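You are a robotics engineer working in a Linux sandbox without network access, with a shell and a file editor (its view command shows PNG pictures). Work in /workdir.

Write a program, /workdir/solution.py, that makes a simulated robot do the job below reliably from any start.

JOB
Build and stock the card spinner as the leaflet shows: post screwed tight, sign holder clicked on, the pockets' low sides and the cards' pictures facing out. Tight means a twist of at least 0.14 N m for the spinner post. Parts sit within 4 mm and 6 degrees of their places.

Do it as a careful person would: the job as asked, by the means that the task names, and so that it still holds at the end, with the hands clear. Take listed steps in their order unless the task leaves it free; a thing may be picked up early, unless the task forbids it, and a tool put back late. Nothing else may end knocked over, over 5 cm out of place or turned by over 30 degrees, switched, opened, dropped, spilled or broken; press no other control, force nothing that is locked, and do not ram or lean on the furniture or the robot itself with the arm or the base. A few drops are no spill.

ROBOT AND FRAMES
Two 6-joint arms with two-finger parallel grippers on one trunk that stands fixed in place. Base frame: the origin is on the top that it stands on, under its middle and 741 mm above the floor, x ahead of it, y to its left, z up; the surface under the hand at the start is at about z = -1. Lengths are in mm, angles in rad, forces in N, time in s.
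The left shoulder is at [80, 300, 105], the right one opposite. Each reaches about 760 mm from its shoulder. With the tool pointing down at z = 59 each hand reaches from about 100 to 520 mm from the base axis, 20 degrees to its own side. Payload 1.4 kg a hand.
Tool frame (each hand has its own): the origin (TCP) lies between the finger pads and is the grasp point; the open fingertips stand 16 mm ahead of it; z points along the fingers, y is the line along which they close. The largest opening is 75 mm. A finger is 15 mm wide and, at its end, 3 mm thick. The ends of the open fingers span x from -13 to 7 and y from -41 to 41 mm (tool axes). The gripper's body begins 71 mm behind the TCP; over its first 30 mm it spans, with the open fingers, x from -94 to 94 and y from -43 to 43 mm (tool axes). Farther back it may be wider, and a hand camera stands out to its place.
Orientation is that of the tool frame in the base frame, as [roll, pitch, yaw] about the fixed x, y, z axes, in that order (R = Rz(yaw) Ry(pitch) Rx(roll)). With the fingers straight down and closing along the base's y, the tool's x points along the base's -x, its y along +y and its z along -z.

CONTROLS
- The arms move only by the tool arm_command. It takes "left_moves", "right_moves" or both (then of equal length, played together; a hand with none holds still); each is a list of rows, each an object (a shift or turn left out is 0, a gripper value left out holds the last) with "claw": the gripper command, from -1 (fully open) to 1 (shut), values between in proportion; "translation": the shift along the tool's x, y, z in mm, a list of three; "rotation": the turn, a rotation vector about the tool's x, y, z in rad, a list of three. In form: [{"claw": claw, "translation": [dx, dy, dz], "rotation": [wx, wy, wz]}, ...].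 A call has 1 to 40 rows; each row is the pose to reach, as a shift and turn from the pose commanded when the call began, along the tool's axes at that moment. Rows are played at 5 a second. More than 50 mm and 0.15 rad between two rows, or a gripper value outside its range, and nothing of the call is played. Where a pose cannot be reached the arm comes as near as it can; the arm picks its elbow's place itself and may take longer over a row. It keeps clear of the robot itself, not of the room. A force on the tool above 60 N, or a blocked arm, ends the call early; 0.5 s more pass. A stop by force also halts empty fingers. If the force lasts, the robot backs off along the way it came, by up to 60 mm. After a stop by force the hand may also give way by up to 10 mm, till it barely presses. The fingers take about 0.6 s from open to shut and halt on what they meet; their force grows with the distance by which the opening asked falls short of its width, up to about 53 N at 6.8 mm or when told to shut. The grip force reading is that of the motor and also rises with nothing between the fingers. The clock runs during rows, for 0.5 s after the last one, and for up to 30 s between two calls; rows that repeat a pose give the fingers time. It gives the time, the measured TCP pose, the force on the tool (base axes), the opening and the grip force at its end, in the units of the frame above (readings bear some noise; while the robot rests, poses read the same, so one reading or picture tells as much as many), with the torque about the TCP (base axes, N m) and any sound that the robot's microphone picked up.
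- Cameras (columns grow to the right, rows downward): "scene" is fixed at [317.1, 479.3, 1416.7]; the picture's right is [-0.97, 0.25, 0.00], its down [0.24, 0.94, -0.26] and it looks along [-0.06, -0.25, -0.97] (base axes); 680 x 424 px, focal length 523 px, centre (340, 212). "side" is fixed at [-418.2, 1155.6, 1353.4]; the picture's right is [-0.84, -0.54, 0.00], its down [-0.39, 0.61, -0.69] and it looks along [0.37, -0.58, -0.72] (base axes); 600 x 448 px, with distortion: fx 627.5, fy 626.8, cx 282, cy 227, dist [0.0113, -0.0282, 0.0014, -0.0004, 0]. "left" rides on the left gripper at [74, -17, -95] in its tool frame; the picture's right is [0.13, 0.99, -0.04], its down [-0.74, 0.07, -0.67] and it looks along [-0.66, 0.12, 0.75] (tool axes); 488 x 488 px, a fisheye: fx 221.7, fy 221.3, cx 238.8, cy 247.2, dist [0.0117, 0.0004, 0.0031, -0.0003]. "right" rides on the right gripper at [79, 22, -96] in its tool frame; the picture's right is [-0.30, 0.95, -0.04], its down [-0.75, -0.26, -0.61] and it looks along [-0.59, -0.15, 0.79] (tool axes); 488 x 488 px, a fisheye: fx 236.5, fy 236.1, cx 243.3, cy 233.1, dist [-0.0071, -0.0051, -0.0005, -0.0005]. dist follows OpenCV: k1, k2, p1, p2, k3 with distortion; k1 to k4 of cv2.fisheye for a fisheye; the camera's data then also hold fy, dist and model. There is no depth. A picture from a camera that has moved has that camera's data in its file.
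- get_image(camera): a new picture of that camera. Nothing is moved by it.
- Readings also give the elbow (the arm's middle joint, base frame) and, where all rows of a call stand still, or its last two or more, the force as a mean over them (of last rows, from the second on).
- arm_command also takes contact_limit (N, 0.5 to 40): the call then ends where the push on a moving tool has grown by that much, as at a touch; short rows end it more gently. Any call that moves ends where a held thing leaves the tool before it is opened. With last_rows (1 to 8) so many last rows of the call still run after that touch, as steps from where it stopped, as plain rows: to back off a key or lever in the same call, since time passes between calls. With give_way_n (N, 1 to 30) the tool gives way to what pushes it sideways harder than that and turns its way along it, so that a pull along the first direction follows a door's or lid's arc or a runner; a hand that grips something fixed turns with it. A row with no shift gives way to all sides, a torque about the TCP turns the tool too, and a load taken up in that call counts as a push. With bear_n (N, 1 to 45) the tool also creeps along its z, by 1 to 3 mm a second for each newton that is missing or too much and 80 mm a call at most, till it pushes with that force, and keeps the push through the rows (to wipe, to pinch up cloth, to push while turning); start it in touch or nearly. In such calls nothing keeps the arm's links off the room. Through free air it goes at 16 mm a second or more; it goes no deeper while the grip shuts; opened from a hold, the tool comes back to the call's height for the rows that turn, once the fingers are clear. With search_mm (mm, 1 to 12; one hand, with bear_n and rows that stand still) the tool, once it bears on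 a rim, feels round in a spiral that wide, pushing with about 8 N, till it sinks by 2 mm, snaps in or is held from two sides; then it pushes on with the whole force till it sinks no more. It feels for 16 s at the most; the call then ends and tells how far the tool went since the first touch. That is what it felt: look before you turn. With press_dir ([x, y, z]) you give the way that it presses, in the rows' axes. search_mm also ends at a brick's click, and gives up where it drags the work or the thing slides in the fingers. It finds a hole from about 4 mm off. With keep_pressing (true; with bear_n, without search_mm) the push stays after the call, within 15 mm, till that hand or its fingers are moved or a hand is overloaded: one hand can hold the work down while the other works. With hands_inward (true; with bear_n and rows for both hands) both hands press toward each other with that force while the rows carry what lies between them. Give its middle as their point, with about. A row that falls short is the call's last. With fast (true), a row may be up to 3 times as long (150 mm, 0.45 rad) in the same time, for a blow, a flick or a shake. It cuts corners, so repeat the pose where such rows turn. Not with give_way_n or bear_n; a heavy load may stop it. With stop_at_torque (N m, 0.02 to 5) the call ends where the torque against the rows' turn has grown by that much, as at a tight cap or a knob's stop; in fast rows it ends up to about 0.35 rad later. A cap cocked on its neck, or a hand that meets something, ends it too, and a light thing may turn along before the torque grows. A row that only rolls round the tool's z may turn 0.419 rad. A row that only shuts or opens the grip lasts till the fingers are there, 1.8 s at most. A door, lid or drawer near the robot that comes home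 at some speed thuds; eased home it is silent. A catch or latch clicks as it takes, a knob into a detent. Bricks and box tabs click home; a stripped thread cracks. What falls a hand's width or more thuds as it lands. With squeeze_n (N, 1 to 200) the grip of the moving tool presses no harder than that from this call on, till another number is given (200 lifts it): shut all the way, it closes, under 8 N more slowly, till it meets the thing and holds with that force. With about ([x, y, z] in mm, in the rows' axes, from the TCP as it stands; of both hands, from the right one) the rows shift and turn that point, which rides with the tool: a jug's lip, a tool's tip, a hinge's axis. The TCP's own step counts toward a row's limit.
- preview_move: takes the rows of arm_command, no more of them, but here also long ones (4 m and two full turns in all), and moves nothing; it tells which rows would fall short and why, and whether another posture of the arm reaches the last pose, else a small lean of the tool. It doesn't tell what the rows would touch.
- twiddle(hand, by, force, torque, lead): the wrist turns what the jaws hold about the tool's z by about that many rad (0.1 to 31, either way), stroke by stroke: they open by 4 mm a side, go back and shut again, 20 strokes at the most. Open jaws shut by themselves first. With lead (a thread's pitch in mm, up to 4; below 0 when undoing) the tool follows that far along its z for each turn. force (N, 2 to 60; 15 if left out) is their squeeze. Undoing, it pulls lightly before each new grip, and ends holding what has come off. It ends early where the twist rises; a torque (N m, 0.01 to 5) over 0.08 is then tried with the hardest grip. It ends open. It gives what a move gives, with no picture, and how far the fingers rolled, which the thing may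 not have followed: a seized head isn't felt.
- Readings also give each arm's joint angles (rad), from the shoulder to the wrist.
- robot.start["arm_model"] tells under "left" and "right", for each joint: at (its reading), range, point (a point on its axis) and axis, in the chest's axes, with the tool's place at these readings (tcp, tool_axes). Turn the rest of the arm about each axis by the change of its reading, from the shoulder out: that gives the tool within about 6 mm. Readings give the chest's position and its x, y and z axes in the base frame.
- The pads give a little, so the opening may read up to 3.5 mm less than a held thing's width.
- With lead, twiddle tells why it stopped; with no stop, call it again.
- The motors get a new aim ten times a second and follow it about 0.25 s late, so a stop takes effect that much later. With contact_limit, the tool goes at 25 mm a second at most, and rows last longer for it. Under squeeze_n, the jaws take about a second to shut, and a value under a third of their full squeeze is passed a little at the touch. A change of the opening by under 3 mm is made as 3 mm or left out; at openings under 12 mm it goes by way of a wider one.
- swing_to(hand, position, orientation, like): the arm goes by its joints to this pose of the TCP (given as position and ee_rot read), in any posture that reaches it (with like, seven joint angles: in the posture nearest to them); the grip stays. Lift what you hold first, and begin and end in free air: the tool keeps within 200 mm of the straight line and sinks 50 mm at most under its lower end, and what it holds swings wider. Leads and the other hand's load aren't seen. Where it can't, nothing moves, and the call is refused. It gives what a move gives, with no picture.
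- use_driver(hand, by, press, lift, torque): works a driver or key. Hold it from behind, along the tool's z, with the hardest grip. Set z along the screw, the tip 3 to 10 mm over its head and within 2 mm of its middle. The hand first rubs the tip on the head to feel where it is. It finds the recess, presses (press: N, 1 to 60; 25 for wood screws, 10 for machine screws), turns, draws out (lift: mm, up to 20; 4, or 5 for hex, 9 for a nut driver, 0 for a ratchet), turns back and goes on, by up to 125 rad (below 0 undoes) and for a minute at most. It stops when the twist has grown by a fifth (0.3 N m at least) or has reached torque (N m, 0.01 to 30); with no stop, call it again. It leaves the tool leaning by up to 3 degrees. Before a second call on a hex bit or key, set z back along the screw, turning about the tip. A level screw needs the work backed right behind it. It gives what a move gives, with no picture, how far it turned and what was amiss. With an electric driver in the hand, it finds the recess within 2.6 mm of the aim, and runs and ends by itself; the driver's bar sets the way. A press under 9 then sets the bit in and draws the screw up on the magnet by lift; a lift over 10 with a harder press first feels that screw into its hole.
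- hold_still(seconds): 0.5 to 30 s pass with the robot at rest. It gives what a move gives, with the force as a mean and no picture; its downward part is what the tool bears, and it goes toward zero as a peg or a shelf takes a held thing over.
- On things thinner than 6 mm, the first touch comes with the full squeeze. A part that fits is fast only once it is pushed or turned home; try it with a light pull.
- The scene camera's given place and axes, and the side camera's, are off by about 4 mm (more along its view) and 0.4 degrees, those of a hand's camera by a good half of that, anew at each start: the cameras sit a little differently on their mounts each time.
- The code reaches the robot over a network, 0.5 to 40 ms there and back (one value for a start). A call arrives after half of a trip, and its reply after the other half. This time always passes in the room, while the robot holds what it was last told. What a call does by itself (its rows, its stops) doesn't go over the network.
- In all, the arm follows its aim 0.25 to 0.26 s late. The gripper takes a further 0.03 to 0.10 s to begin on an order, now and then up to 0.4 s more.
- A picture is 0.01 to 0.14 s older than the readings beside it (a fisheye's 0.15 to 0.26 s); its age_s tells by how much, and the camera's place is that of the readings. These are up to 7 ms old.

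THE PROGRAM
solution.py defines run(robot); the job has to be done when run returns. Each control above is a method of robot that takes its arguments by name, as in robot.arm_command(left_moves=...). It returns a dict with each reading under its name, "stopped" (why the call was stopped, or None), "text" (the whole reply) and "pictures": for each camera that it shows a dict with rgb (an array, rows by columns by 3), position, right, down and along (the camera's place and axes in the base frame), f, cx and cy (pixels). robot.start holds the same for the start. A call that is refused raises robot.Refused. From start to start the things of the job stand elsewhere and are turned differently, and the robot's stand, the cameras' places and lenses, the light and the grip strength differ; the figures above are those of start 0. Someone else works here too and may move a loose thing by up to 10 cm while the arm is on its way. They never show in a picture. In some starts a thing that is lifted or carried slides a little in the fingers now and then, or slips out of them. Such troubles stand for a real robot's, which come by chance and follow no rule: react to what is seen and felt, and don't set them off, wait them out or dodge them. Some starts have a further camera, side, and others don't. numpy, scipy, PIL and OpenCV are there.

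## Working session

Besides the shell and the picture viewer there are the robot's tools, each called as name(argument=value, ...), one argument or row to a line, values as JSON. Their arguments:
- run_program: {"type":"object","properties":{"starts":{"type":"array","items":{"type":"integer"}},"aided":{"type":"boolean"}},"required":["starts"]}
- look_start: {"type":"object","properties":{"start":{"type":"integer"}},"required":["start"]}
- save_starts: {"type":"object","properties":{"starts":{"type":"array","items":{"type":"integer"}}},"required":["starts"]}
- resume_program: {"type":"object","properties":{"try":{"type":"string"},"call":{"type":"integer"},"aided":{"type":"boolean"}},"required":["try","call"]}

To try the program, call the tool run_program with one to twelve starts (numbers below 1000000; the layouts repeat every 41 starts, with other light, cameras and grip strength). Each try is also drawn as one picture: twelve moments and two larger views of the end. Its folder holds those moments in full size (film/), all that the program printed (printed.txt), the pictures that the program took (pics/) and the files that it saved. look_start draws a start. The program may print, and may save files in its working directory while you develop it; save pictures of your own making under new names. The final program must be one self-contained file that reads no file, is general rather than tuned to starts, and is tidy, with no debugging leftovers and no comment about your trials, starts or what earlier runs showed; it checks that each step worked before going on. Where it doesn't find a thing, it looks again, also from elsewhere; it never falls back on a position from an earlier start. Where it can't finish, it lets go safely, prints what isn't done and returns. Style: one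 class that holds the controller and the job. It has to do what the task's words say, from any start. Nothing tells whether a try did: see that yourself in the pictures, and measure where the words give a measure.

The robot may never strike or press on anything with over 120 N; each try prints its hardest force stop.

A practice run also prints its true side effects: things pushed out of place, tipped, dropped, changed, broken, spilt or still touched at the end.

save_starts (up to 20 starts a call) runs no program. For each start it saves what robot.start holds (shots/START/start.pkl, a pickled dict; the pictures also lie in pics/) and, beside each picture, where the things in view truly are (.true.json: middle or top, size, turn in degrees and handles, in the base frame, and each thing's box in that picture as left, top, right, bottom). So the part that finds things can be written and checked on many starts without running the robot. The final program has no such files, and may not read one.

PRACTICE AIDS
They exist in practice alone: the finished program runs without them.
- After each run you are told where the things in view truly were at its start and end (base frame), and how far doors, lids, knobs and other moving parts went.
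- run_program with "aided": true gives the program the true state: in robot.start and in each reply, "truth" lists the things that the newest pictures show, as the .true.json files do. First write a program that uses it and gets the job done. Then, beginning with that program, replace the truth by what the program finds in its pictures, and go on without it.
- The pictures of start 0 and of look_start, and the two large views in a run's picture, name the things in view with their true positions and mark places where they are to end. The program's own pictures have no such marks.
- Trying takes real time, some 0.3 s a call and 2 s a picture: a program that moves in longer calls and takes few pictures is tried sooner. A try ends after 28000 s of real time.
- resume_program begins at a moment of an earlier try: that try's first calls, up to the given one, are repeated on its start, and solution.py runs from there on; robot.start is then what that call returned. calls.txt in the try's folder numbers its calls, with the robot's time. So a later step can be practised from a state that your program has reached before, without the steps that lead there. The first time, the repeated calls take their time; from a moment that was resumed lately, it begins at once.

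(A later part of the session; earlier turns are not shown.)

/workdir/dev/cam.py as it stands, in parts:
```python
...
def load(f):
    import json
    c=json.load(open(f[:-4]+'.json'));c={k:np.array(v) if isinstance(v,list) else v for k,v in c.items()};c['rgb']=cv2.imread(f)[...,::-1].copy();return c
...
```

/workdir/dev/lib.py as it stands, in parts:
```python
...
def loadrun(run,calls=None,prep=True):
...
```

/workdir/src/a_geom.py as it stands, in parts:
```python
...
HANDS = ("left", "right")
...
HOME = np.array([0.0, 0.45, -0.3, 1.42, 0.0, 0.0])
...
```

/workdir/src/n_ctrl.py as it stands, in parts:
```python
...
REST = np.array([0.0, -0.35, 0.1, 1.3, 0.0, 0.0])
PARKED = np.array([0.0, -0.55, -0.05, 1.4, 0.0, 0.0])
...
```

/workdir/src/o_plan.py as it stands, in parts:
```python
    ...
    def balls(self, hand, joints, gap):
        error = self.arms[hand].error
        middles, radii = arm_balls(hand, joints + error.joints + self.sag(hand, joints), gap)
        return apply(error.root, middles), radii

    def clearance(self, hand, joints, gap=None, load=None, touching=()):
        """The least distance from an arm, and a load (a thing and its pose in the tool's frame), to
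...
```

```bash
cd /workdir && cat src/c_fit.py src/d_parts.py
```

```text
# ---------------------------------------------------------------------------- fitting

def pixels_of(view, points):
    return project(view.lens, apply(inverse(view.pose), points))


def sample(image, pixels):
    """The image's values at an array of pixels."""
    flat = pixels.reshape(-1, 2).astype(np.float32)
    rows = np.resize(flat, (len(flat) // 512 + 1, 512, 2))
    values = cv2.remap(image, rows, None, cv2.INTER_LINEAR)
    return values.reshape(-1, *image.shape[2:])[:len(flat)].reshape(pixels.shape[:-1] + image.shape[2:])


def prepare(view):
    """Adds to a view the tones that edges are sought in, and where it shows anything."""
    view.tones = cv2.GaussianBlur(np.log(view.rgb.astype(np.float32) + 30), (0, 0), 0.6)
    rows, columns = np.indices(view.rgb.shape[:2])
    off_centre = norm(np.dstack([columns, rows]) - view.lens.centre)
    lit = np.percentile(off_centre[cv2.medianBlur(view.rgb, 5).max(2) > 25], 99.9) - 9
    view.shown = cv2.erode(np.float32(off_centre < lit), np.ones((7, 7)), borderValue=0)
    return view


def in_sight(view, points, bodies):
    seen = sample(view.shown, pixels_of(view, points)) > 0.5
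    seen[seen] = ~hidden(points[seen], view.pose[:3, 3], view.robot + bodies)
    return seen


def distinct_edges(view, shape, pose, bodies):
    """The visible outline of a posed shape, less the creases that blur into its silhouette."""
    eye = view.pose[:3, 3]
    edges = moved(pose, outline(shape, apply(inverse(pose), eye)))
    edges = edges[in_sight(view, edges[:, :3], bodies + [(shape, pose)])]
    sights = edges[:, :3] - eye
    across = unit(np.cross(sights, edges[:, 3:]))

    def flanked(by):
        return np.all([hidden(eye + 2 * (sights + side * by * across), eye, [(shape, pose)])
                       for side in (-1, 1)], 0)

    return edges[~flanked(0.3) | flanked(2.2 * norm(sights)[:, None] / view.lens.focal[0])]


def find_edges(view, shape, pose, bodies, span):
    """The picture's strongest edges within a span (mm) across the outline of a posed shape.

    For each point of the outline it gives the point, its shift in the picture per mm that it
    moves, and the edges' offsets (pixels) and strengths."""
    edges = distinct_edges(view, shape, pose, bodies)
    pixels = pixels_of(view, edges[:, :3])
    slopes = pixels_of(view, edges[:, None, :3] + np.eye(3)) - pixels[:, None]
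    along = unit(np.einsum("ni,nij->nj", edges[:, 3:], slopes))
    across = along[:, ::-1] * [1, -1]
    slopes = np.einsum("nij,nj->ni", slopes, across)
    reach = min(3 + np.ceil(span * norm(slopes).max(initial=0)), 30)
    steps = np.arange(-reach - 1, reach + 1.1, 0.5)
    lines = pixels[:, None] + steps[:, None] * across[:, None]
    tones = sum(sample(view.tones, lines + side * along[:, None]) for side in (-1, 0, 1)) / 3
    change = tones[:, 2:] - tones[:, :-2]
    grey = change.mean(2)
    change = np.hypot(grey, 1.5 * norm(change - grey[..., None]))
    before, at, after = change[:, :-2], change[:, 1:-1], change[:, 2:]
    peaks = at * (at > before) * (at >= after) * (sample(view.shown, lines[:, 2:-2]) > 0.5)
    offsets = steps[2:-2] + np.clip(0.25 * (after - before) / (2 * at - before - after + 1e-9), -1, 1)
    strengths = peaks ** 2 / (peaks ** 2 + 0.035 ** 2)
    best = np.argsort(-strengths * (1 - 0.3 * abs(offsets) / reach), axis=1)[:, :5]
    return (edges[:, :3], slopes, np.take_along_axis(offsets, best, 1),
            np.take_along_axis(strengths, best, 1))


def fit(views, shape, pose, spread, bodies=(), pivot=None):
    """Moves a shape onto its edges in the views.

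    The spread tells how far it may shift and turn, in the frame of the pivot (its own, if none is
    given), and grow. The result holds the pose, the growth, the share of the outline that lies on
    edges, and the doubt that is left in each of the seven."""
    spread, total, rng = np.maximum(spread, 1e-6), np.zeros(7), np.random.default_rng(0)
    start, bodies = pose if pivot is None else pivot, list(bodies)
    axes, local = start[:3, :3], inverse(start) @ pose
    span = 2 * (spread[:3].max() + spread[3:].max() * shape.reach / 2)
    for width in (1.0, 0.4, 0.15, 0.0, 0.0):
        found = [find_edges(view, shape, pose, bodies, width * span + abs(total[6]) * shape.reach)
                 for view in views]
        points, slopes, offsets, strengths = map(np.concatenate, zip(*found))
        levers, slopes = (points - apply(start, total[:3])) @ axes, slopes @ axes
        jacobian = np.hstack([slopes, np.cross(levers, slopes), (levers * slopes).sum(1)[:, None]])
        offsets = offsets - jacobian[:, 6:] * total[6]
        blur = np.maximum(0.8, 0.3 * width * norm(jacobian * spread))[:, None]
        step = np.zeros(7)
        if width:
            some = rng.permutation(len(points))[:500]
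            tries = np.vstack([step, rng.normal(size=(500, 7)) * spread * width])
            misses = ((tries @ jacobian[some].T)[..., None] - offsets[some]) / blur[some]
            scores = (strengths[some] / (1 + misses ** 2)).max(2).sum(1)
            step = tries[np.argmax(scores * (1 - 0.004 * norm((total + tries) / spread) ** 2))]
        for tolerance in np.geomspace(1.3, 0.7, 6):
            misses = offsets - (jacobian @ step)[:, None]
            weights = strengths * np.exp(-0.5 * (misses / (tolerance * blur)) ** 2)
            share = weights.max(1).sum() / (len(points) + 1)
            weights *= strengths / (weights.sum(1)[:, None] + 0.15) / (2 * blur) ** 2
            normal = jacobian.T * weights.sum(1) @ jacobian + np.diag(spread ** -2)
            step = step + np.linalg.solve(normal, jacobian.T @ (weights * misses).sum(1)
                                          - (total + step) / spread ** 2)
        total = total + step
        pose = start @ to_pose(total) @ local
    return SimpleNamespace(pose=pose, growth=total[6], share=share, count=len(points), change=total,
                           doubt=np.sqrt(np.diag(np.linalg.inv(normal))))


# ---------------------------------------------------------------------------- finding

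def ramp(values, zero, one):
    return np.clip((values - zero) / (one - zero), 0, 1)


def colour_map(view, colour):
    """How well each pixel has a colour, with the hand's own dark grey fingers as the standard."""
    rgb = cv2.GaussianBlur(view.rgb.astype(np.float32), (0, 0), 0.8) + 2
    tones = np.log(rgb / sample(rgb, view.finger_pixels).mean(0))
    light, red, blue = tones.mean(2), tones[..., 0] - tones[..., 1], tones[..., 2] - tones[..., 1]
    if colour == "pink":
        return ramp(red, 0.18, 0.3) * ramp(blue, 0.03, 0.12)
    if colour == "teal":
        return ramp(red, -0.32, -0.48)
    if colour == "brass":
        return ramp(blue, -0.35, -0.6) * ramp(red, 0.08, 0.22)
    grey = ramp(np.hypot(red, blue - 0.03), 0.15, 0.08)
    grey = grey * ramp(light, 0.5, 0.85) if colour == "white" else grey
    return cv2.morphologyEx(grey, cv2.MORPH_CLOSE, np.ones((5, 5)))


def unhidden(view):
    """Where a view shows the room and not the robot."""
    if not hasattr(view, "room"):
        rows, columns = np.mgrid[2:view.shown.shape[0]:4, 2:view.shown.shape[1]:4]
        far = apply(view.pose, 900 * sight_lines(view.lens, np.c_[columns.ravel(), rows.ravel()]))
        free = np.float32(~hidden(far, view.pose[:3, 3], view.robot)).reshape(rows.shape)
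        view.room = view.shown * cv2.resize(cv2.erode(free, np.ones((3, 3))), view.shown.shape[::-1])
    return view.room


def colour_agreement(views, colour, points):
    """How far the views agree that points have a colour."""
    votes, voters = 0.0, 0.4
    for view in views:
        pixels = pixels_of(view, points)
        weight = sample(unhidden(view), pixels) * np.minimum(400 / norm(points - view.pose[:3, 3]), 1) ** 2
        votes, voters = votes + weight * sample(colour_map(view, colour), pixels), voters + weight
    return np.float32(votes / voters)


def likely_poses(views, kind, bodies, centre, extent):
    """Poses where a kind's section has its colour and the space around has not, and how clearly."""
    cell, section = 3.0, kind.section
    xs, ys = (np.arange(centre[i] - extent[i], centre[i] + extent[i], cell) for i in (0, 1))
    points = np.dstack(np.meshgrid(xs, ys, centre[2] + section.middle[2], indexing="ij"))
    agreement = colour_agreement(views, kind.colour, points) ** 2
    steps = cell * np.arange(-int(section.reach / cell) - 10, int(section.reach / cell) + 11)
    around = np.dstack(np.meshgrid(steps, steps, section.middle[2], indexing="ij"))

    def mean_over(region):
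        return cv2.filter2D(agreement, -1, region / region.sum())

    responses = []
    for yaw in kind.yaws:
        local = apply(turn(2, -yaw), around)
        distance = distance_to(section, local)
        sides = [mean_over((abs(distance - 22) < 6) & (side * local[..., i] > 0))
                 for i in (0, 1) for side in (-1, 1)]
        responses.append(mean_over(distance < 2) - np.max(sides, 0) - 0.5 * np.mean(sides, 0))
    response, poses = np.max(responses, 0), []
    least = max(0.4 * response.max(), 0.03)
    while response.max() > least and len(poses) < 4:
        best = np.unravel_index(response.argmax(), response.shape)
        if all(distance_to(shape, apply(inverse(pose), points[best])) > 4 for shape, pose in bodies):
            yaw = kind.yaws[np.argmax([each[best] for each in responses])]
            poses.append((upright(np.r_[points[best][:2], centre[2]], yaw), response[best]))
        response[norm(points - points[best]) < max(0.3 * section.reach, 20)] = 0
    return poses


def point_cloud(views, matches):
    """Places of the room that matched features agree on."""
    i, j, here, there = matches
    cameras = np.array([view.pose for view in views])
    a, b = (np.einsum("nij,nj->ni", cameras[k, :3, :3], ways) for k, ways in ((i, here), (j, there)))
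    normal, between = np.cross(a, b), cameras[j, :3, 3] - cameras[i, :3, 3]
    depths = (np.cross(between, b) * normal).sum(1) / (norm(normal) ** 2 + 1e-9)
    good = (abs(sight_line_misses(cameras, matches)[0]) < 0.004) & (norm(normal) > 0.15) & (depths > 80)
    for index, view in enumerate(views):
        good[i == index] &= sample(unhidden(view), project(view.lens, here[i == index])) > 0.5
    points = (cameras[i, :3, 3] + depths[:, None] * a)[good]
    return points[KDTree(points).query(points, k=[4])[0][:, 0] < 8]


# ---------------------------------------------------------------------------- the parts

# The kit's measures at size 1; its true size is found from the turntable. Each part's frame lies
# in the middle of its underside. The low side of a pocket and the picture of a card face along x.
COLLAR, SPINDLE, STUD = 20.0, 72.0, 85.0
BEARING, DISC, HUB = 10.0, 15.5, 38.0
SLOT_CIRCLE, SLOT_STEP = 78.1, 72 * DEG
POST_SHOULDER, POST = 107.5, 115.5
HOLDER = 29.2
TAB, POCKET_FLOOR, LOW_WALL, HIGH_WALL = 11.0, 3.3, 33.0, 63.0
CARD = 119.5
RACK, RACK_PLACES, CARD_ROW = 17.0, 46.6 * np.arange(-2, 3), -113.3


def kit(size):
    """The kinds of parts: their shapes, and by what colour, section and turns they are found."""
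    slots = [moved(turn(2, i * SLOT_STEP) @ shift(SLOT_CIRCLE), frame((-5.2, 5.2), (-21, 21), DISC))
             for i in range(5)]
    ovals = [moved(shift(x, 0, 42) @ np.diag([1, 37, 21, 1]) @ turn(1, np.pi / 2), rim(1, 0, 60))
             for x in (-1.7, 1.7)]
    rack = box((-116.5, 116.5), (-171.3, 61.7), (0, RACK))
    shapes = {
        "foot": shape_of([drum(65.2, 0, 8.2), drum(23.3, 13.7, COLLAR, 19.1), drum(6.7, COLLAR, SPINDLE),
                          drum(2.3, SPINDLE, STUD), hull(drum(64, 8, 13.5, 23).corners)]),
        "bearing": shape_of([drum(19.1, 0, BEARING)], [rim(7.6, BEARING - 1)]),
        "turntable": shape_of([drum(100.4, 0, DISC), drum(18.6, DISC, HUB - 0.4)],
                              slots + [rim(6.8, HUB - 0.4)]),
        "post": shape_of([drum(11.3, 0, 3), drum(11.3, 3, 7, 7.5), drum(7.5, 7, POST_SHOULDER),
                          drum(5.8, POST_SHOULDER, POST)]),
        "holder": shape_of([drum(13.3, 0, 25), drum(13.3, 25, HOLDER, 12)], [rim(4.5, HOLDER - 1.5)]),
        "sign": shape_of([hull(np.vstack(ovals)[::2, :3], ovals), drum(4, 0, 24)]),
        "pocket": shape_of([box((-6.3, -3.1), (-48.3, 48.3), (0, HIGH_WALL)),
                            box((-3.1, 6.3), (-48.3, 48.3), (0, LOW_WALL)),
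                            box((-3.3, 3.3), (-19, 19), (-TAB, 0))]),
        "card": shape_of([box((-1.5, 1.5), (-43.7, 43.7), (0, CARD))]),
        "rack": shape_of([rack]),
        "full rack": shape_of([rack] + [box((x - 5, x + 5), (-48.3, 48.3), (RACK, RACK + HIGH_WALL))
                                        for x in RACK_PLACES]
                              + [hull(box((x - 2, x + 2), (CARD_ROW - 44, CARD_ROW + 44),
                                          (RACK, RACK + CARD)).corners) for x in RACK_PLACES]),
    }
    any_way, one_way, two_ways = np.arange(-90, 90, 6) * DEG, [0.0], [0.0, np.pi]
    # The colour, the section that has it, the yaws of that section, the turns that leave the
    # section alike, and the mass (kg).
    traits = {
        "foot": ("white", [drum(62, 5, 9)], one_way, one_way, 0.8),
        "bearing": ("steel", [drum(17, 8, 10)], one_way, one_way, 0.05),
        "turntable": ("pink", [drum(17, 28, 32)], one_way, np.arange(4) * SLOT_STEP / 4, 0.25),
        "post": ("brass", [drum(6, 73, 77)], one_way, one_way, 0.12),
        "holder": ("pink", [drum(12, 16, 20)], one_way, one_way, 0.01),
        "sign": ("white", [box((-1, 1), (-32, 32), (40, 44))], any_way, one_way, 0.01),
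        "pocket": ("teal", [box((-4, 4), (-46, 46), (23, 27))], any_way, two_ways, 0.04),
        "card": ("white", [box((-1, 1), (-41, 41), (88, 92))], any_way, one_way, 0.01),
        "rack": (None, [rack], any_way, one_way, 0.5),
        "full rack": ("teal", [box((x - 3, x + 3), (-46, 46), (62, 66)) for x in RACK_PLACES],
                      any_way, two_ways, 0.8),
    }
    return {name: SimpleNamespace(name=name, shape=scaled(shapes[name], size), colour=colour,
                                  section=scaled(shape_of(section), size), yaws=yaws, turns=turns,
                                  mass=mass)
            for name, (colour, section, yaws, turns, mass) in traits.items()}
```

```bash
cd /workdir && cat src/n_ctrl.py src/o_plan.py
```

```text
# ---------------------------------------------------------------------------- the robot and its job

OPEN = 75.0
REST = np.array([0.0, -0.35, 0.1, 1.3, 0.0, 0.0])
PARKED = np.array([0.0, -0.55, -0.05, 1.4, 0.0, 0.0])
OTHER = {"left": "right", "right": "left"}
MIRROR = {"left": np.ones(6), "right": np.array([-1.0, 1, 1, 1, -1, -1])}
# High postures of the left arm, between the arms' roots, from which it overlooks the top.
OVERLOOKS = np.array([(-0.6, -0.1, 0.2, 1.4, 0.6, 1.2), (-0.7, 0.1, -0.4, 1.3, -0.2, 1.5),
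                      (-0.4, -0.3, 0.4, 0.8, -0.3, 0.6), (0.0, -0.4, 0.3, 1.4, -0.6, -0.6),
                      (0.0, -0.5, 0.2, 1.4, -0.5, -1.1), (-0.4, -0.2, 0.1, 1.3, -0.4, -1.1),
                      (-0.5, 0.2, -0.6, 1.4, -0.2, -1.1), (-0.3, -0.1, 0.1, 1.4, 0.8, -1.5),
                      (-0.4, -0.2, 0.2, 1.4, 0.7, -0.9), REST])


class SpinnerJob:
    """Drives the arms, keeps track of the parts, and builds the spinner."""

    def __init__(self, robot):
        self.robot = robot
        self.arms = {hand: SimpleNamespace(error=arm_error(hand, np.zeros(15)), swing=None, held=None,
                                           bias=np.zeros(3))
                     for hand in HANDS}
        self.size, self.floor, self.things = 0.94, -5.0, []
        self.kinds, self.rng = kit(self.size), np.random.default_rng(0)
        self.note(robot.start)
        for arm in self.arms.values():
            arm.aim = arm.joints

    # ------------------------------------------------------------------------ moving

    def note(self, reply):
        """Takes over a reply's readings."""
        self.reply = reply
        for hand, arm in self.arms.items():
            arm.read = shift(*reply[hand + "_position"])
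            arm.read[:3, :3] = Rotation.from_euler("xyz", reply[hand + "_ee_rot"]).as_matrix()
            arm.joints, arm.gap = solve(hand, arm.read), reply[hand + "_finger_gap"]
            swing = arm.joints[0]
            arm.swing = np.clip(swing if arm.swing is None else arm.swing,
                                swing - FIRST_JOINT_PLAY, swing + FIRST_JOINT_PLAY)

    def sag(self, hand, joints):
        held = self.arms[hand].held
        return sag(hand, joints, held.kind.mass if held else 0.0)

    def bent(self, hand):
        """The joint angles with the play and sag that the motors do not see."""
        arm = self.arms[hand]
        return np.r_[arm.swing, arm.joints[1:]] + self.sag(hand, arm.joints)

    def tool(self, hand):
        """Where the tool truly is."""
        return true_pose(hand, self.bent(hand), self.arms[hand].error)

    def motors(self, hand, tool):
        """The motor angles at which the tool truly has a pose."""
        error = self.arms[hand].error
        joints = solve(hand, inverse(error.root) @ tool)
        return joints if np.isnan(joints[0]) else joints - error.joints - self.sag(hand, joints)

    def play(self, hand, aims, gap=None, **options):
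        """Commands a series of motor angles; tells whether the arm followed to the end."""
        arm = self.arms[hand]
        for first in range(0, len(aims), 40):
            back, batch = inverse(forward(hand, arm.aim)), aims[first:first + 40]
            vectors = [to_vector(back @ forward(hand, aim)).tolist() for aim in batch]
            claw = {} if gap is None else {"claw": float(1 - 2 * gap / OPEN)}
            rows = [{"translation": vector[:3], "rotation": vector[3:], **claw} for vector in vectors]
            self.note(self.robot.arm_command(**{hand + "_moves": rows}, **options))
            arm.aim = np.array(batch[-1])
            dev_call(self, hand, len(rows))  #D
            if self.reply["stopped"] or "out of reach" in self.reply["text"]:
                self.aim_afresh(hand)
                return False
        return True

    def aim_afresh(self, hand):
        """Makes the present pose the commanded one, from which later rows count."""
        arm = self.arms[hand]
        arm.aim = np.clip(arm.joints, JOINT_LOW, JOINT_HIGH)
        pose = forward(hand, arm.aim)
        angles = Rotation.from_matrix(pose[:3, :3]).as_euler("xyz")
        self.note(self.robot.swing_to(hand=hand, position=pose[:3, 3].tolist(),
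                                      orientation=angles.tolist()))
        dev_call(self, hand, 0)  #D

    def follow(self, hand, postures, pace=1.0, **options):
        """Moves by the joints through postures, easing in and out."""
        aims, start = [], self.arms[hand].aim
        for goal in postures:
            poses = [forward(hand, joints) for joints in np.linspace(start, goal, 9)]
            steps = np.array([difference(*pair) for pair in zip(poses, poses[1:])])
            rows = 8 * max(norm(steps[:, :3]).max() / 45, norm(steps[:, 3:]).max() / 0.135) / pace
            speeds = np.r_[0.4, 0.8, np.ones(max(int(rows) - 1, 0)), 0.6, 0.2]
            aims += [start + (goal - start) * part for part in speeds.cumsum() / speeds.sum()]
            start = goal
        return self.play(hand, aims, **options)

    # ------------------------------------------------------------------------ looking

    def look(self, hand):
        """A view through a hand's camera."""
        picture = self.robot.get_image(camera=hand)["pictures"][hand]
        view = SimpleNamespace(hand=hand, rgb=np.array(picture["rgb"]), lens=lens_of(picture),
                               mount=inverse(self.arms[hand].read) @ camera_pose(picture),
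                               joints=self.bent(hand),
                               stance={each: (self.bent(each), self.arms[each].gap) for each in HANDS})
        dev_view(self, view)  #D
        return self.situate(prepare(view))

    def situate(self, view):
        """Works out where a view was taken from, and where the arms were."""
        arm = self.arms[view.hand]
        arm.mount = nudged(view.mount, arm.error.mount)
        view.pose = true_pose(view.hand, view.joints, arm.error) @ arm.mount
        pads = itertools.product((-20, -15, -10), view.stance[view.hand][1] * np.array([-0.5, 0.5]),
                                 (-25, -30, -35, -40))
        view.finger_pixels = project(view.lens, apply(inverse(arm.mount), list(pads)))
        view.robot = []
        for hand, (joints, gap) in view.stance.items():
            error = self.arms[hand].error
            view.robot += arm_bodies(hand, joints + error.joints, gap, error.root)
        return view

    def calibrate(self, views):
        """Finds the arms' errors from views, and the places of the room that these show."""
        matches = match_views(views)
        errors = calibrate(views, matches)
        for hand in HANDS:
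            self.arms[hand].error = errors[hand]
            plog(hand, errors[hand].joints / DEG, errors[hand].root[:3, 3], errors[hand].mount[:3], len(matches[0]))  #D
        for view in views:
            self.situate(view)
        return point_cloud(views, matches)

    def overlook(self):
        """Raises both hands and takes views of the whole top."""
        for hand, arm in self.arms.items():
            raised = solve(hand, nudged(arm.read, np.r_[0, 0, 45, -0.14 * chain(hand, arm.joints)[1][1]]))
            self.follow(hand, [np.minimum(raised, JOINT_HIGH), np.r_[arm.joints[0], REST[1:]]], gap=OPEN)
        for hand in HANDS:
            self.follow(hand, [REST])
            self.aim_afresh(hand)
        views = []
        for hand in HANDS:
            for posture in OVERLOOKS:
                self.follow(hand, [posture * MIRROR[hand]])
                views.append(self.look(hand))
        return views

    # ------------------------------------------------------------------------ keeping clear

    def bodies(self, *but):
        return [(thing.kind.shape, thing.pose) for thing in self.things
                if not any(thing is other for other in but)]

    def balls(self, hand, joints, gap):
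        error = self.arms[hand].error
        middles, radii = arm_balls(hand, joints + error.joints + self.sag(hand, joints), gap)
        return apply(error.root, middles), radii

    def clearance(self, hand, joints, gap=None, load=None, touching=()):
        """The least distance from an arm, and a load (a thing and its pose in the tool's frame), to
        all else. The fingers and the load may meet the things that they are touching."""
        arm, other = self.arms[hand], OTHER[hand]
        middles, radii = self.balls(hand, joints, arm.gap if gap is None else gap)
        thing, in_hand = load or (arm.held, arm.held and arm.in_hand)
        if thing:
            pose = true_pose(hand, joints + self.sag(hand, joints), arm.error) @ in_hand
            points = apply(pose, thing.kind.shape.edges[::3, :3])
            middles, radii = np.vstack([middles, points]), np.r_[radii, np.zeros(len(points))]
        index = np.arange(len(radii))
        bulky, outer = index < LINK_BALLS + len(PALM_BALLS), index >= LINK_BALLS
        local = apply(inverse(self.zone.pose), middles[2:])[:, :2]
        others, their_radii = self.balls(other, self.arms[other].aim, OPEN)
        own = np.vstack([middles[:4], ARM_ROOT[hand] - 30 * UP, ARM_ROOT[hand] - 70 * UP])
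        gaps = [middles[:, 2] - radii - self.floor - np.where(bulky, 25, -25),
                np.minimum(local - self.zone.low, self.zone.high - local).min(1) - radii[2:],
                norm(middles[:, :2]) - radii - 75,
                self.clutter.query(middles, distance_upper_bound=100)[0] - radii - 14,
                (cdist(middles, others) - their_radii).min(1) - radii - 30,
                cdist(middles[outer], own).min(1) - radii[outer] - 58]
        for each in self.things:
            shape, local = each.kind.shape, apply(inverse(each.pose), middles)
            near = norm(local - shape.middle) < shape.reach + radii + 30
            if any(each is touched for touched in touching):
                near &= bulky
            if each is not thing and near.any():
                gaps.append(distance_to(shape, local[near]) - radii[near])
        self.why = int(np.argmin([each.min() for each in gaps]))  #D
        return min(each.min() for each in gaps)

    def route(self, hand, goal):
        """Postures by which an arm gets to a goal, clear of everything."""
        start = self.arms[hand].aim
        ends = [(forward(hand, joints)[:3, 3], self.clearance(hand, joints)) for joints in (start, goal)]

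        def clear(a, b, margin):
            count = int(abs(a - b).max() / 0.025) + 2
            for joints in self.rng.permutation(np.linspace(a, b, count)):
                place = forward(hand, joints)[:3, 3]
                need = min([margin] + [min(room, 6) - 2 + norm(place - end) / 10 for end, room in ends])
                if self.clearance(hand, joints) < need:
                    return False
            return True

        def escapes(joints):
            pose = forward(hand, joints)
            ways = [shift(z=up) @ pose @ shift(z=-back) for up, back in ((40, 0), (0, 50), (60, 40), (120, 0))]
            ways = [np.minimum(solve(hand, way), JOINT_HIGH) for way in ways]
            ways += [joints - [0, lift, bend, 0, 0, 0] for lift, bend in ((0.15, 0.1), (0.3, 0), (0.3, 0.25))]
            ways += [np.r_[joints[0], PARKED[1:4], joints[4:]], np.r_[joints[0], PARKED[1:]]]
            ways += list(joints + self.rng.normal(size=(8, 6)) * 0.2 - [0, 0.2, 0, 0, 0, 0])
            return [way for way in ways if joint_room(way) >= 0]

        for margin in (25, 15, 7):
            if clear(start, goal, margin):
                return [goal]
            outs, ins = ([end] + [way for way in escapes(end) if clear(end, way, margin)]
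                         for end in (start, goal))
            pairs = sorted(itertools.product(outs, ins),
                           key=lambda pair: norm(np.diff([start, *pair, goal], axis=0)).sum())
            for out, back in pairs:
                if clear(out, back, margin):
                    return [way for way in (out, back) if way is not start and way is not goal] + [goal]
        return None

    def travel(self, hand, goal, gap=None):
        """Goes to a posture by a clear route; tells whether it got there."""
        arm, postures = self.arms[hand], self.route(hand, goal)
        plog('route', hand, postures and len(postures), goal)  #D
        arm.bias = np.zeros(3)
        return bool(postures) and self.follow(hand, postures, 0.7 if arm.held else 1.0, gap=gap)

    def park(self, hand):
        """Takes an arm up and out of the way."""
        if norm(self.arms[hand].aim - PARKED) > 0.05:
            self.travel(hand, PARKED)

    # ------------------------------------------------------------------------ finding the parts

    def viewpoints(self, hand, points, distance, bodies, avoid=(), height=0.8):
        """Postures from which a hand's camera sees points, the best first: near the distance and
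        the height (an angle), and from other directions than the eyes to avoid."""
        target, mount, options = np.mean(points, 0), self.arms[hand].mount, []
        lows, highs = (0.8, -np.pi, 0.2, -0.6, -0.2, -0.9), (2.4, np.pi, 1.45, 0.6, 0.25, 0.9)
        for far, yaw, rise, pan, tilt, roll in self.rng.uniform(lows, highs, (2500, 6)):
            look = hand_pose(target, yaw, np.pi / 2 - rise) @ shift(z=-far * distance)
            tool = look @ turn(2, roll) @ turn(0, 0.6 * pan) @ turn(1, 0.22 + tilt) @ shift(*-mount[:3, 3])
            joints = self.motors(hand, tool)
            if joint_room(joints) > 0.02:
                apart = min([1.1] + [norm(unit(eye - target) + look[:3, 2]) for eye in avoid])
                options.append((abs(np.log(far)) + 0.5 * abs(rise - height) - apart, joints, look[:3, 3]))
        other = self.arms[OTHER[hand]]
        bodies = bodies + arm_bodies(OTHER[hand], other.joints + other.error.joints, other.gap,
                                     other.error.root)
        options = [(cost + 2 * hidden(points, eye, bodies).mean(), joints)
                   for cost, joints, eye in sorted(options, key=lambda option: option[0])[:250]]
        for _, joints in sorted(options, key=lambda option: option[0]):
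            if self.clearance(hand, joints, OPEN) > 30:
                yield joints

    def view_of(self, hand, points, distance, bodies=(), avoid=(), height=0.8):
        """Moves a hand's camera to see points; gives a list of one view, or of none."""
        for joints in itertools.islice(self.viewpoints(hand, points, distance, list(bodies), avoid, height), 3):
            if self.travel(hand, joints, OPEN):
                return [self.look(hand)]
        return []

    def views_around(self, hand, place, count, distance=230):
        views = []
        for _ in range(count):
            views += self.view_of(hand, place[None], distance, avoid=[view.pose[:3, 3] for view in views])
        return views

    def nearer_hand(self, place):
        return min(HANDS, key=lambda hand: norm(place - ARM_ROOT[hand]))

    def seek(self, name, views, bodies, centre=(300, 0), extent=(330, 820), growth=0.0):
        """The fit of the likeliest thing of a kind in the views, if there is one."""
        kind, best, best_score = self.kinds[name], None, 0.17
        spread = [3, 3, 5, 0, 0, 0.08 * (len(kind.yaws) * len(kind.turns) > 1), growth]
        for pose, response in likely_poses(views, kind, bodies, np.r_[centre, self.floor + 4], extent):
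            for angle in kind.turns:
                found = fit(views, kind.shape, pose @ turn(2, angle), spread, bodies)
                if found.share * np.sqrt(response) > best_score and found.share > 0.3:
                    best, best_score = found, found.share * np.sqrt(response)
        plog('seek', name, best and (best.pose[:3, 3], round(heading(best.pose) / DEG), round(float(best.share), 2)), best_score)  #D
        return best

    def discover(self, name, views, **options):
        """Adds the thing of a kind that the views show; takes further views if they show none."""
        for attempt in range(3):
            found = self.seek(name, views, self.bodies(), **options)
            if found:
                self.resize(found.growth)
                return self.add(name, found.pose)
            for hand in HANDS:
                for posture in OVERLOOKS[attempt::3]:
                    self.follow(hand, [REST, (0.7 * posture + 0.3 * REST) * MIRROR[hand]])
                    views.append(self.look(hand))
                self.follow(hand, [REST])
        raise RuntimeError(f"the {name} was not found")

    def add(self, name, pose, on=None):
        self.things.append(SimpleNamespace(kind=self.kinds[name], pose=pose, on=on))
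        return self.things[-1]

    def resize(self, growth):
        if abs(growth) > 1e-4:
            self.size *= 1 + growth
            self.kinds = kit(self.size)
            for thing in self.things:
                thing.kind = self.kinds[thing.kind.name]

    def relocate(self, thing, pose):
        """Gives a thing a new pose; what sits on it goes along."""
        for other in self.things:
            if other.on is thing:
                self.relocate(other, pose @ inverse(thing.pose) @ other.pose)
        thing.pose = pose

    def measure(self, thing, views, spread, poses=None, pivot=None):
        """The best fit of a thing in the nearest views, starting from its pose or from several."""
        views = sorted(views, key=lambda view: norm(view.pose[:3, 3] - thing.pose[:3, 3]))[:14]
        found = [fit(views, thing.kind.shape, pose, spread, self.bodies(thing), pivot)
                 for pose in poses or [thing.pose]]
        dev_fit(self, thing, views, spread, found, pivot)  #D
        return max(found, key=lambda each: each.share)

    def mark_bounds(self, cloud):
        """Notes the clutter around the parts, and the zone that the arms keep to, clear of walls."""
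        cloud = cloud[cloud[:, 2] > self.floor + 28]
        for shape, pose in self.bodies():
            cloud = cloud[distance_to(shape, apply(inverse(pose), cloud)) > 22]
        self.clutter = KDTree(cloud)
        back = inverse(self.rack.pose)
        corners = np.vstack([apply(back @ pose, shape.corners) for shape, pose in self.bodies()])[:, :2]
        arms = np.vstack([apply(back, self.balls(hand, joints, OPEN)[0][:LINK_BALLS])
                          for hand in HANDS for joints in (REST, PARKED)])[:, :2]
        self.zone = SimpleNamespace(pose=self.rack.pose,
                                    low=np.minimum(corners.min(0) - [400, 290], arms.min(0) - 95),
                                    high=np.maximum(corners.max(0) + [200, 290], arms.max(0) + 95))

    def survey(self):
        """Calibrates the arms and finds all the parts, first from afar and then from near by."""
        views = self.overlook()
        cloud = self.calibrate(views)
        self.turntable = self.discover("turntable", views, growth=0.04)
        self.foot = self.discover("foot", views)
        self.floor = self.foot.pose[2, 3]
        self.rack = self.discover("full rack", views)
        self.post = self.discover("post", views)
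        self.mark_bounds(cloud)
        sights = [self.post.pose[:3, 3], self.foot.pose[:3, 3], apply(self.rack.pose, [0, CARD_ROW / 2, 0])]
        self.floor += 70    # till the low parts are known too
        for hand in HANDS:
            for place in sights:
                far = norm(place - ARM_ROOT[hand])
                count = 3 if hand == self.nearer_hand(place) else 2 if far < 650 else 1
                views += self.views_around(hand, place + 40 * UP, count)
            self.park(hand)
        cloud = self.calibrate(views)
        self.resize(self.measure(self.turntable, views, [3, 3, 3, 0, 0, 0.02, 0.01]).growth)
        for thing in self.things:
            thing.pose = self.measure(thing, views, [3, 3, 3, 0, 0, 0.02, 0]).pose
        self.floor = self.foot.pose[2, 3]
        self.holder, self.bearing, self.sign = (self.discover(name, views)
                                                for name in ("holder", "bearing", "sign"))
        self.take_stock(views)
        self.mark_bounds(cloud)

    def take_stock(self, views):
        """Measures each pocket and card in the rack, and which way it faces."""
        self.rack.kind = self.kinds["rack"]
        self.pockets, self.cards = (
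            [self.add(name, self.rack.pose @ shift(*self.size * np.array([x, y, RACK])), self.rack)
             for x in RACK_PLACES] for name, y in (("pocket", 0), ("card", CARD_ROW)))
        for card in self.cards * 2:
            stand = upright(card.pose[:3, 3], heading(self.rack.pose))
            leans = [stand @ turn(1, angle * DEG) for angle in (-4, 0, 4)]
            card.pose = self.measure(card, views, [1, 1, 0.3, 0, 0.02, 0.01, 0], leans).pose
        for pocket in self.pockets:
            ways = [pocket.pose, pocket.pose @ turn(2, np.pi)]
            pocket.pose = self.measure(pocket, views, [0.7, 0.7, 0.3, 0, 0, 0.01, 0], ways).pose
        for card in self.cards:
            if heading(card.pose) ** 2 < 2: card.pose = card.pose @ turn(2, np.pi)
```

```bash
cd /workdir && cat src/y_dev.py build.sh dev/lib.py dev/truth.py exp/e2.py
```

```text
import pickle, sys, traceback
np.set_printoptions(precision=2, suppress=True, linewidth=200)
DEV = SimpleNamespace(log=[], views=[], calls=0, truth={}, extra=[], n=0)
def plog(*a):
    with open('trace.txt', 'a') as f: print(*[round(float(x), 2) if isinstance(x, (float, np.floating)) else x for x in a], file=f)
def dev_call(self, h, n):
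    d = self.reply; a = self.arms[h]; f = sys._getframe(1); names = []
    while f and len(names) < 3:
        if f.f_code.co_name not in ('play',): names.append(f.f_code.co_name)
        f = f.f_back
    ex = [l for l in d['text'].split('\n') if not l.startswith(('left_', 'right_', 'time_s', 'chest', 'left joints', 'right joints'))]
    tag = '<'.join(names[:2])
    plog(' ', DEV.calls, h[0], tag, n, self.tool(h)[:3, 3].round(1), 'lag', (a.read[:3, 3] - forward(h, a.aim)[:3, 3]).round(1), 'F', np.round(d[h + '_force']).astype(int), 'Tz', d[h + '_torque'][2], 'gap', d[h + '_finger_gap'], d[h + '_grip_force'], 't', d['time_s'], *ex)
    DEV.log.append((tag, h, a.aim.copy(), a.joints.copy(), {k: v for k, v in d.items() if k not in ('pictures', 'truth')}))
def dev_view(self, v):
    v.call = DEV.calls; v.truth = DEV.truth; DEV.views.append(v)
TRUE_NAMES = {'foot': 'spinner foot', 'bearing': 'thrust bearing', 'turntable': 'spinner turntable', 'post': 'spinner post', 'holder': 'sign holder', 'sign': 'oval sign', 'pocket': 'card pocket', 'card': 'sleeved greeting'}
def dev_err(kind, pose, truth=None):
    c = apply(pose, kind.shape.middle); T = [t for t in (truth or DEV.truth or []) if t['name'] == TRUE_NAMES.get(kind.name)]
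    if not T: return ''
    t = min(T, key=lambda t: norm(c - t['centre']))
    y = {'pocket': 360, 'card': 360, 'sign': 180, 'turntable': 72}.get(kind.name)
    return 'err %s' % (c - t['centre']).round(1) + (' yaw %.0f' % wrap(heading(pose) / DEG + 90 - t['yaw'], y) if y else '') + ' tilt %.1f/%s' % (lean(pose) / DEG, t['tilt'])
def dev_fit(self, thing, views, spread, found, pivot):
    b = max(found, key=lambda f: f.share)
    plog('fit', len(DEV.extra), thing.kind.name, [v.call for v in views] if len(views) < 5 else len(views), 'share', np.array([f.share for f in found]), b.count, 'd', (b.change[:6] * [1, 1, 1, 57, 57, 57]).round(1), dev_err(thing.kind, b.pose, [t for v in views[:4] for t in v.truth or []]))
    DEV.extra.append(dict(name=thing.kind.name, calls=[v.call for v in views], spread=spread, pivot=pivot, start=thing.pose, pose=b.pose, size=self.size, others=[(t.kind.name, t.pose) for t in self.things if t is not thing]))
def dev_world(job):
    T = [t for v in DEV.views[-14:] for t in v.truth or []]
    for t in job.things: plog('  world', t.kind.name, t.pose[:3, 3].round(1), round(heading(t.pose) / DEG), dev_err(t.kind, t.pose, T))
def dev_state(job, tag):
    plog('STATE', tag, DEV.calls)
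    pickle.dump({k: v for k, v in vars(job).items() if k not in ('robot', 'reply')}, open('state_%s.pkl' % tag, 'wb'))
def dev_load(job, blob, calls):
    import base64, lzma
    vars(job).update(pickle.loads(lzma.decompress(base64.b64decode(blob)))); DEV.calls = calls
    job.kinds = kit(job.size)
    for t in job.things: t.kind = job.kinds[t.kind]
class Spy:
    def __init__(self, robot): self.r = robot; self.start = robot.start; self.Refused = robot.Refused
    def __getattr__(self, name):
        def f(**k):
            r = getattr(self.r, name)(**k); DEV.calls += 1
            if name == 'get_image': DEV.truth = r.get('truth')
            return r
        return f
def dev_save(job):
    keep = ('hand', 'lens', 'mount', 'joints', 'stance', 'pose', 'call', 'truth')
    pickle.dump(dict(log=DEV.log, extra=DEV.extra, views=[{k: getattr(v, k) for k in keep} for v in DEV.views], err={h: a.error for h, a in job.arms.items()}), open('log.pkl', 'wb'))
def run(robot):
    job = SpinnerJob(Spy(robot))
    try: experiment(job)
    except Exception: plog(traceback.format_exc()); print(traceback.format_exc()[-400:])
    dev_save(job)
#!/bin/bash
# build.sh experiment.py  -> dev build ; build.sh -> final build
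cd /workdir
if [ -n "$1" ]; then cat src/[a-w]_*.py src/y_dev.py "$1" > solution.py; else cat src/[a-x]_*.py | grep -v '#D$' > solution.py; fi
python3 -m py_compile solution.py
import sys,pickle,time,glob
for _f in sorted(glob.glob('/workdir/src/[a-w]_*.py')): exec(compile(open(_f).read(),_f,'exec'))
from cam import grid
np.set_printoptions(precision=2,suppress=True,linewidth=190)
def loadrun(run,calls=None,prep=True):
    run=glob.glob(f'/workdir/runs/{run}')[0]
    d=pickle.load(open(run+'/log.pkl','rb'));V=[];job=d['job']=fakejob(d)
    F=sorted((int(f.split('/')[-1].split('_')[0]),f) for f in glob.glob(run+'/pics/*.png') if 'left' in f or 'right' in f)[-len(d['views']):]
    for v,(_,f) in zip(d['views'],F):
        if calls and not calls[0]<=v['call']<=calls[1]: continue
        v=SimpleNamespace(**v);v.rgb=cv2.imread(f)[...,::-1].copy()
        if prep: prepare(v)
        v.pose0=v.pose;job.situate(v);v.tool=true_pose(v.hand,v.joints,d['err'][v.hand]);V.append(v)
    d['views']=V;d['by']={v.call:v for v in V}
    return d
def plane(v,o,a,b,w,h,res=0.2,step=10,T=np.eye(4),dots=True):
    """rectified view of the plane o + X a + Y b, Y upward in the picture"""
    X,Y=np.meshgrid(np.arange(w[0],w[1],res),np.arange(h[1],h[0],-res))
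    P=np.array(o)+X[...,None]*np.array(a)+Y[...,None]*np.array(b)
    uv=project(v.lens,apply(inverse(v.pose)@T,P)).astype(np.float32)
    im=cv2.remap(v.rgb,uv[...,0],uv[...,1],cv2.INTER_LANCZOS4)
    if dots:
      for y in range(-300,300,step):
        for x in range(-300,300,step):
            cv2.circle(im,(int((x-w[0])/res),int((h[1]-y)/res)),2 if x==y==0 else 1,(255,0,0),-1)
        if y%(2*step)==0: cv2.putText(im,str(y),(0,int((h[1]-y)/res)+4),0,.35,(255,255,0))
    return im
def side(v,o,w,h,**k):
    a=unit(np.cross(np.array(o)-v.pose[:3,3],UP));return plane(v,o,a,UP,w,h,**k)
def zoom(v,P,size,n=300,draw=(),occ=True):
    """upright pinhole view toward P, size mm across, with outlines of (shape,pose) drawn"""
    e=v.pose[:3,3];a=unit(np.array(P)-e);r=unit(np.cross(a,UP));d=np.cross(a,r);D=norm(np.array(P)-e);res=size/n
    X,Y=np.meshgrid((np.arange(n)-n/2)*res,(np.arange(n)-n/2)*res)
    uv=pixels_of(v,np.array(P)+X[...,None]*r+Y[...,None]*d).astype(np.float32);im=cv2.remap(v.rgb,uv[...,0],uv[...,1],cv2.INTER_LANCZOS4)
    for k,(s,T) in enumerate(draw):
        E=moved(T,outline(s,apply(inverse(T),e)))[:,:3]
        if occ: E=E[in_sight(v,E,list(draw))]
        E=E-e
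        for x,y in zip(E@r/(E@a)*D/res+n/2,E@d/(E@a)*D/res+n/2):
            if 0<=x<n-1 and 0<=y<n-1: im[int(y):int(y)+2,int(x):int(x)+2]=[(255,0,0),(0,0,255),(255,255,0)][k%3]
    return im
def recal(V):
    c,n=calibrate(V)
    for v in V:
        prepare(v);v.tool=true_pose(v.hand,v.joints,c[v.hand]);v.pose=v.tool@nudged(v.mount,c[v.hand].mount);v.robot=gripper(v.tool,getattr(v,'gap',75))
    return c,n

def plog(*a): print(*[round(float(x),2) if isinstance(x,(float,np.floating)) else x for x in a])
def fakejob(d,i=-1):
    job=SpinnerJob(SimpleNamespace(start=d['log'][i][4]))
    for h in HANDS: job.arms[h].error=d['err'][h]
    return job
def alltruth(V): return list({(t['name'],tuple(t['centre'])):t for v in V for t in v.truth or [] if 'centre' in t}.values())
import json,glob,pickle,sys
def things(s):
    out={}
    for f in sorted(glob.glob(f'/workdir/shots/{s}/pics/*.true.json')):
        for t in json.load(open(f))['things']:
            out[(t['name'],tuple(t.get('centre',t.get('top',[]))))]=t
    return sorted(out.values(),key=lambda t:(t['name'],t.get('centre')))
def start(s): return pickle.load(open(f'/workdir/shots/{s}/start.pkl','rb'))
if __name__=='__main__':
    for s in map(int,sys.argv[1:]):
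        d=start(s)
        print('==',s,list(d['pictures']),d['pictures']['scene']['position'],d['pictures']['scene']['rgb'].shape,d['pictures']['scene']['f'])
        for t in things(s): print('  ',t['name'],t['centre'],t['size'],t['yaw'],t['tilt'],t['foot_top_z'])
def experiment(job):
    job.survey(); dev_world(job); plog('size', job.size, 'floor', job.floor, 'cloud', job.clutter.n); dev_state(job, 'survey')
```

```bash
cd /workdir/dev && cat > t1.py <<'E'
from lib import *
d=loadrun('010_start0',calls=(0,0))
job=d['job']
vars(job).update(pickle.load(open('/workdir/runs/010_start0/state_survey.pkl','rb')))
for h in HANDS:
    for q in (REST,PARKED,HOME):
        print(h,job.clearance(h,q),job.why)
print(job.zone.low,job.zone.high)
import time
t=time.time()
for i in range(100): job.clearance('left',HOME)
print(time.time()-t)
h='left'
m,r=job.balls(h,REST,75)
print(m[:12]);print(job.clutter.query(m[:12]))
C=job.clutter.data
print(C[job.clutter.query(m[:12])[1]])
E
python3 t1.py
```

```text
Traceback (most recent call last):
  File "/workdir/dev/t1.py", line 1, in <module>
    from lib import *
  File "/workdir/dev/lib.py", line 2, in <module>
    for _f in sorted(glob.glob('/workdir/src/[a-w]_*.py')): exec(compile(open(_f).read(),_f,'exec'))
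                                                                 ~~~~~~~^^^^^^^^^^^^^^^^^^^^^^^^^^^
  File "/workdir/src/o_plan.py", line 4
    def bodies(self, *but):
IndentationError: unexpected indent
```

View /workdir/start0/pics/000_side.png

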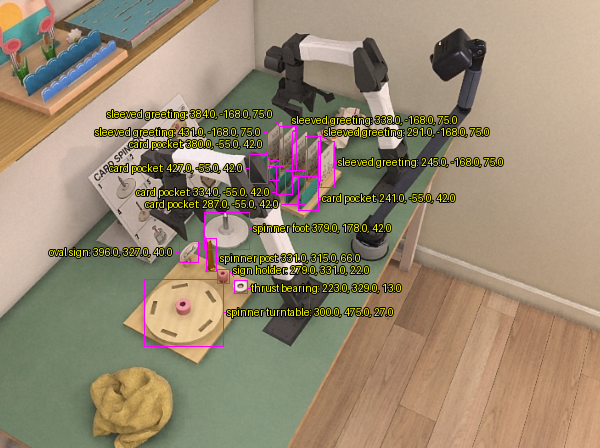

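```bash
cd /workdir/dev && python3 - <<'E'
s=open('lib.py').read()
s=s.replace("for _f in sorted(glob.glob('/workdir/src/[a-w]_*.py')): exec(compile(open(_f).read(),_f,'exec'))",
"import os\n_s=''.join(open(_f).read() for _f in sorted(glob.glob('/workdir/src/[a-w]_*.py')));_p='/tmp/all_%d.py'%os.getpid();open(_p,'w').write(_s);exec(compile(_s,_p,'exec'))")
open('lib.py','w').write(s)
E
python3 t1.py
```

```text
left 35.89428086230977 0
left 35.89428086230977 0
left 35.89428086230977 0
right 37.59027150943395 0
right 37.59027150943395 0
right 15.771322235190471 8
[-534.24 -462.89] [317.58 924.56]
0.09548401832580566
[[ 66.08 299.72 100.8 ]
 [ 43.38 299.84 162.77]
 [ 20.69 299.96 224.75]
 [ -2.01 300.08 286.72]
 [-24.71 300.2  348.69]
 [ 19.51 299.97 372.97]
 [ 63.74 299.73 397.24]
 [107.96 299.5  421.51]
 [152.19 299.26 445.78]
 [196.41 299.03 470.05]
 [237.06 298.82 408.21]
 [283.02 298.57 438.42]]
(array([395.9 , 417.36, 447.62, 485.02, 528.05, 524.01, 524.82, 530.44, 511.41, 485.6 , 418.99, 395.44]), array([2971, 2971, 2971, 2971, 2971, 2971, 2971, 2971, 2242, 2247, 2242, 2247]))
[[217.93 661.8   50.01]
 [217.93 661.8   50.01]
 [217.93 661.8   50.01]
 [217.93 661.8   50.01]
 [217.93 661.8   50.01]
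 [217.93 661.8   50.01]
 [217.93 661.8   50.01]
 [217.93 661.8   50.01]
 [603.45 317.59 205.84]
 [619.6  352.26 237.93]
 [603.45 317.59 205.84]
 [619.6  352.26 237.93]]
```

```bash
cd /workdir && python3 - <<'E'
s=open('src/o_plan.py').read()
s=s.replace("gaps = [middles[:, 2] - radii - self.floor - np.where(bulky, 25, -25),","gaps = [(middles[:, 2] - radii - self.floor - np.where(bulky, 25, -25))[2:],")
open('src/o_plan.py','w').write(s)
E
./build.sh exp/e2.py
```

```text
(no output)
```

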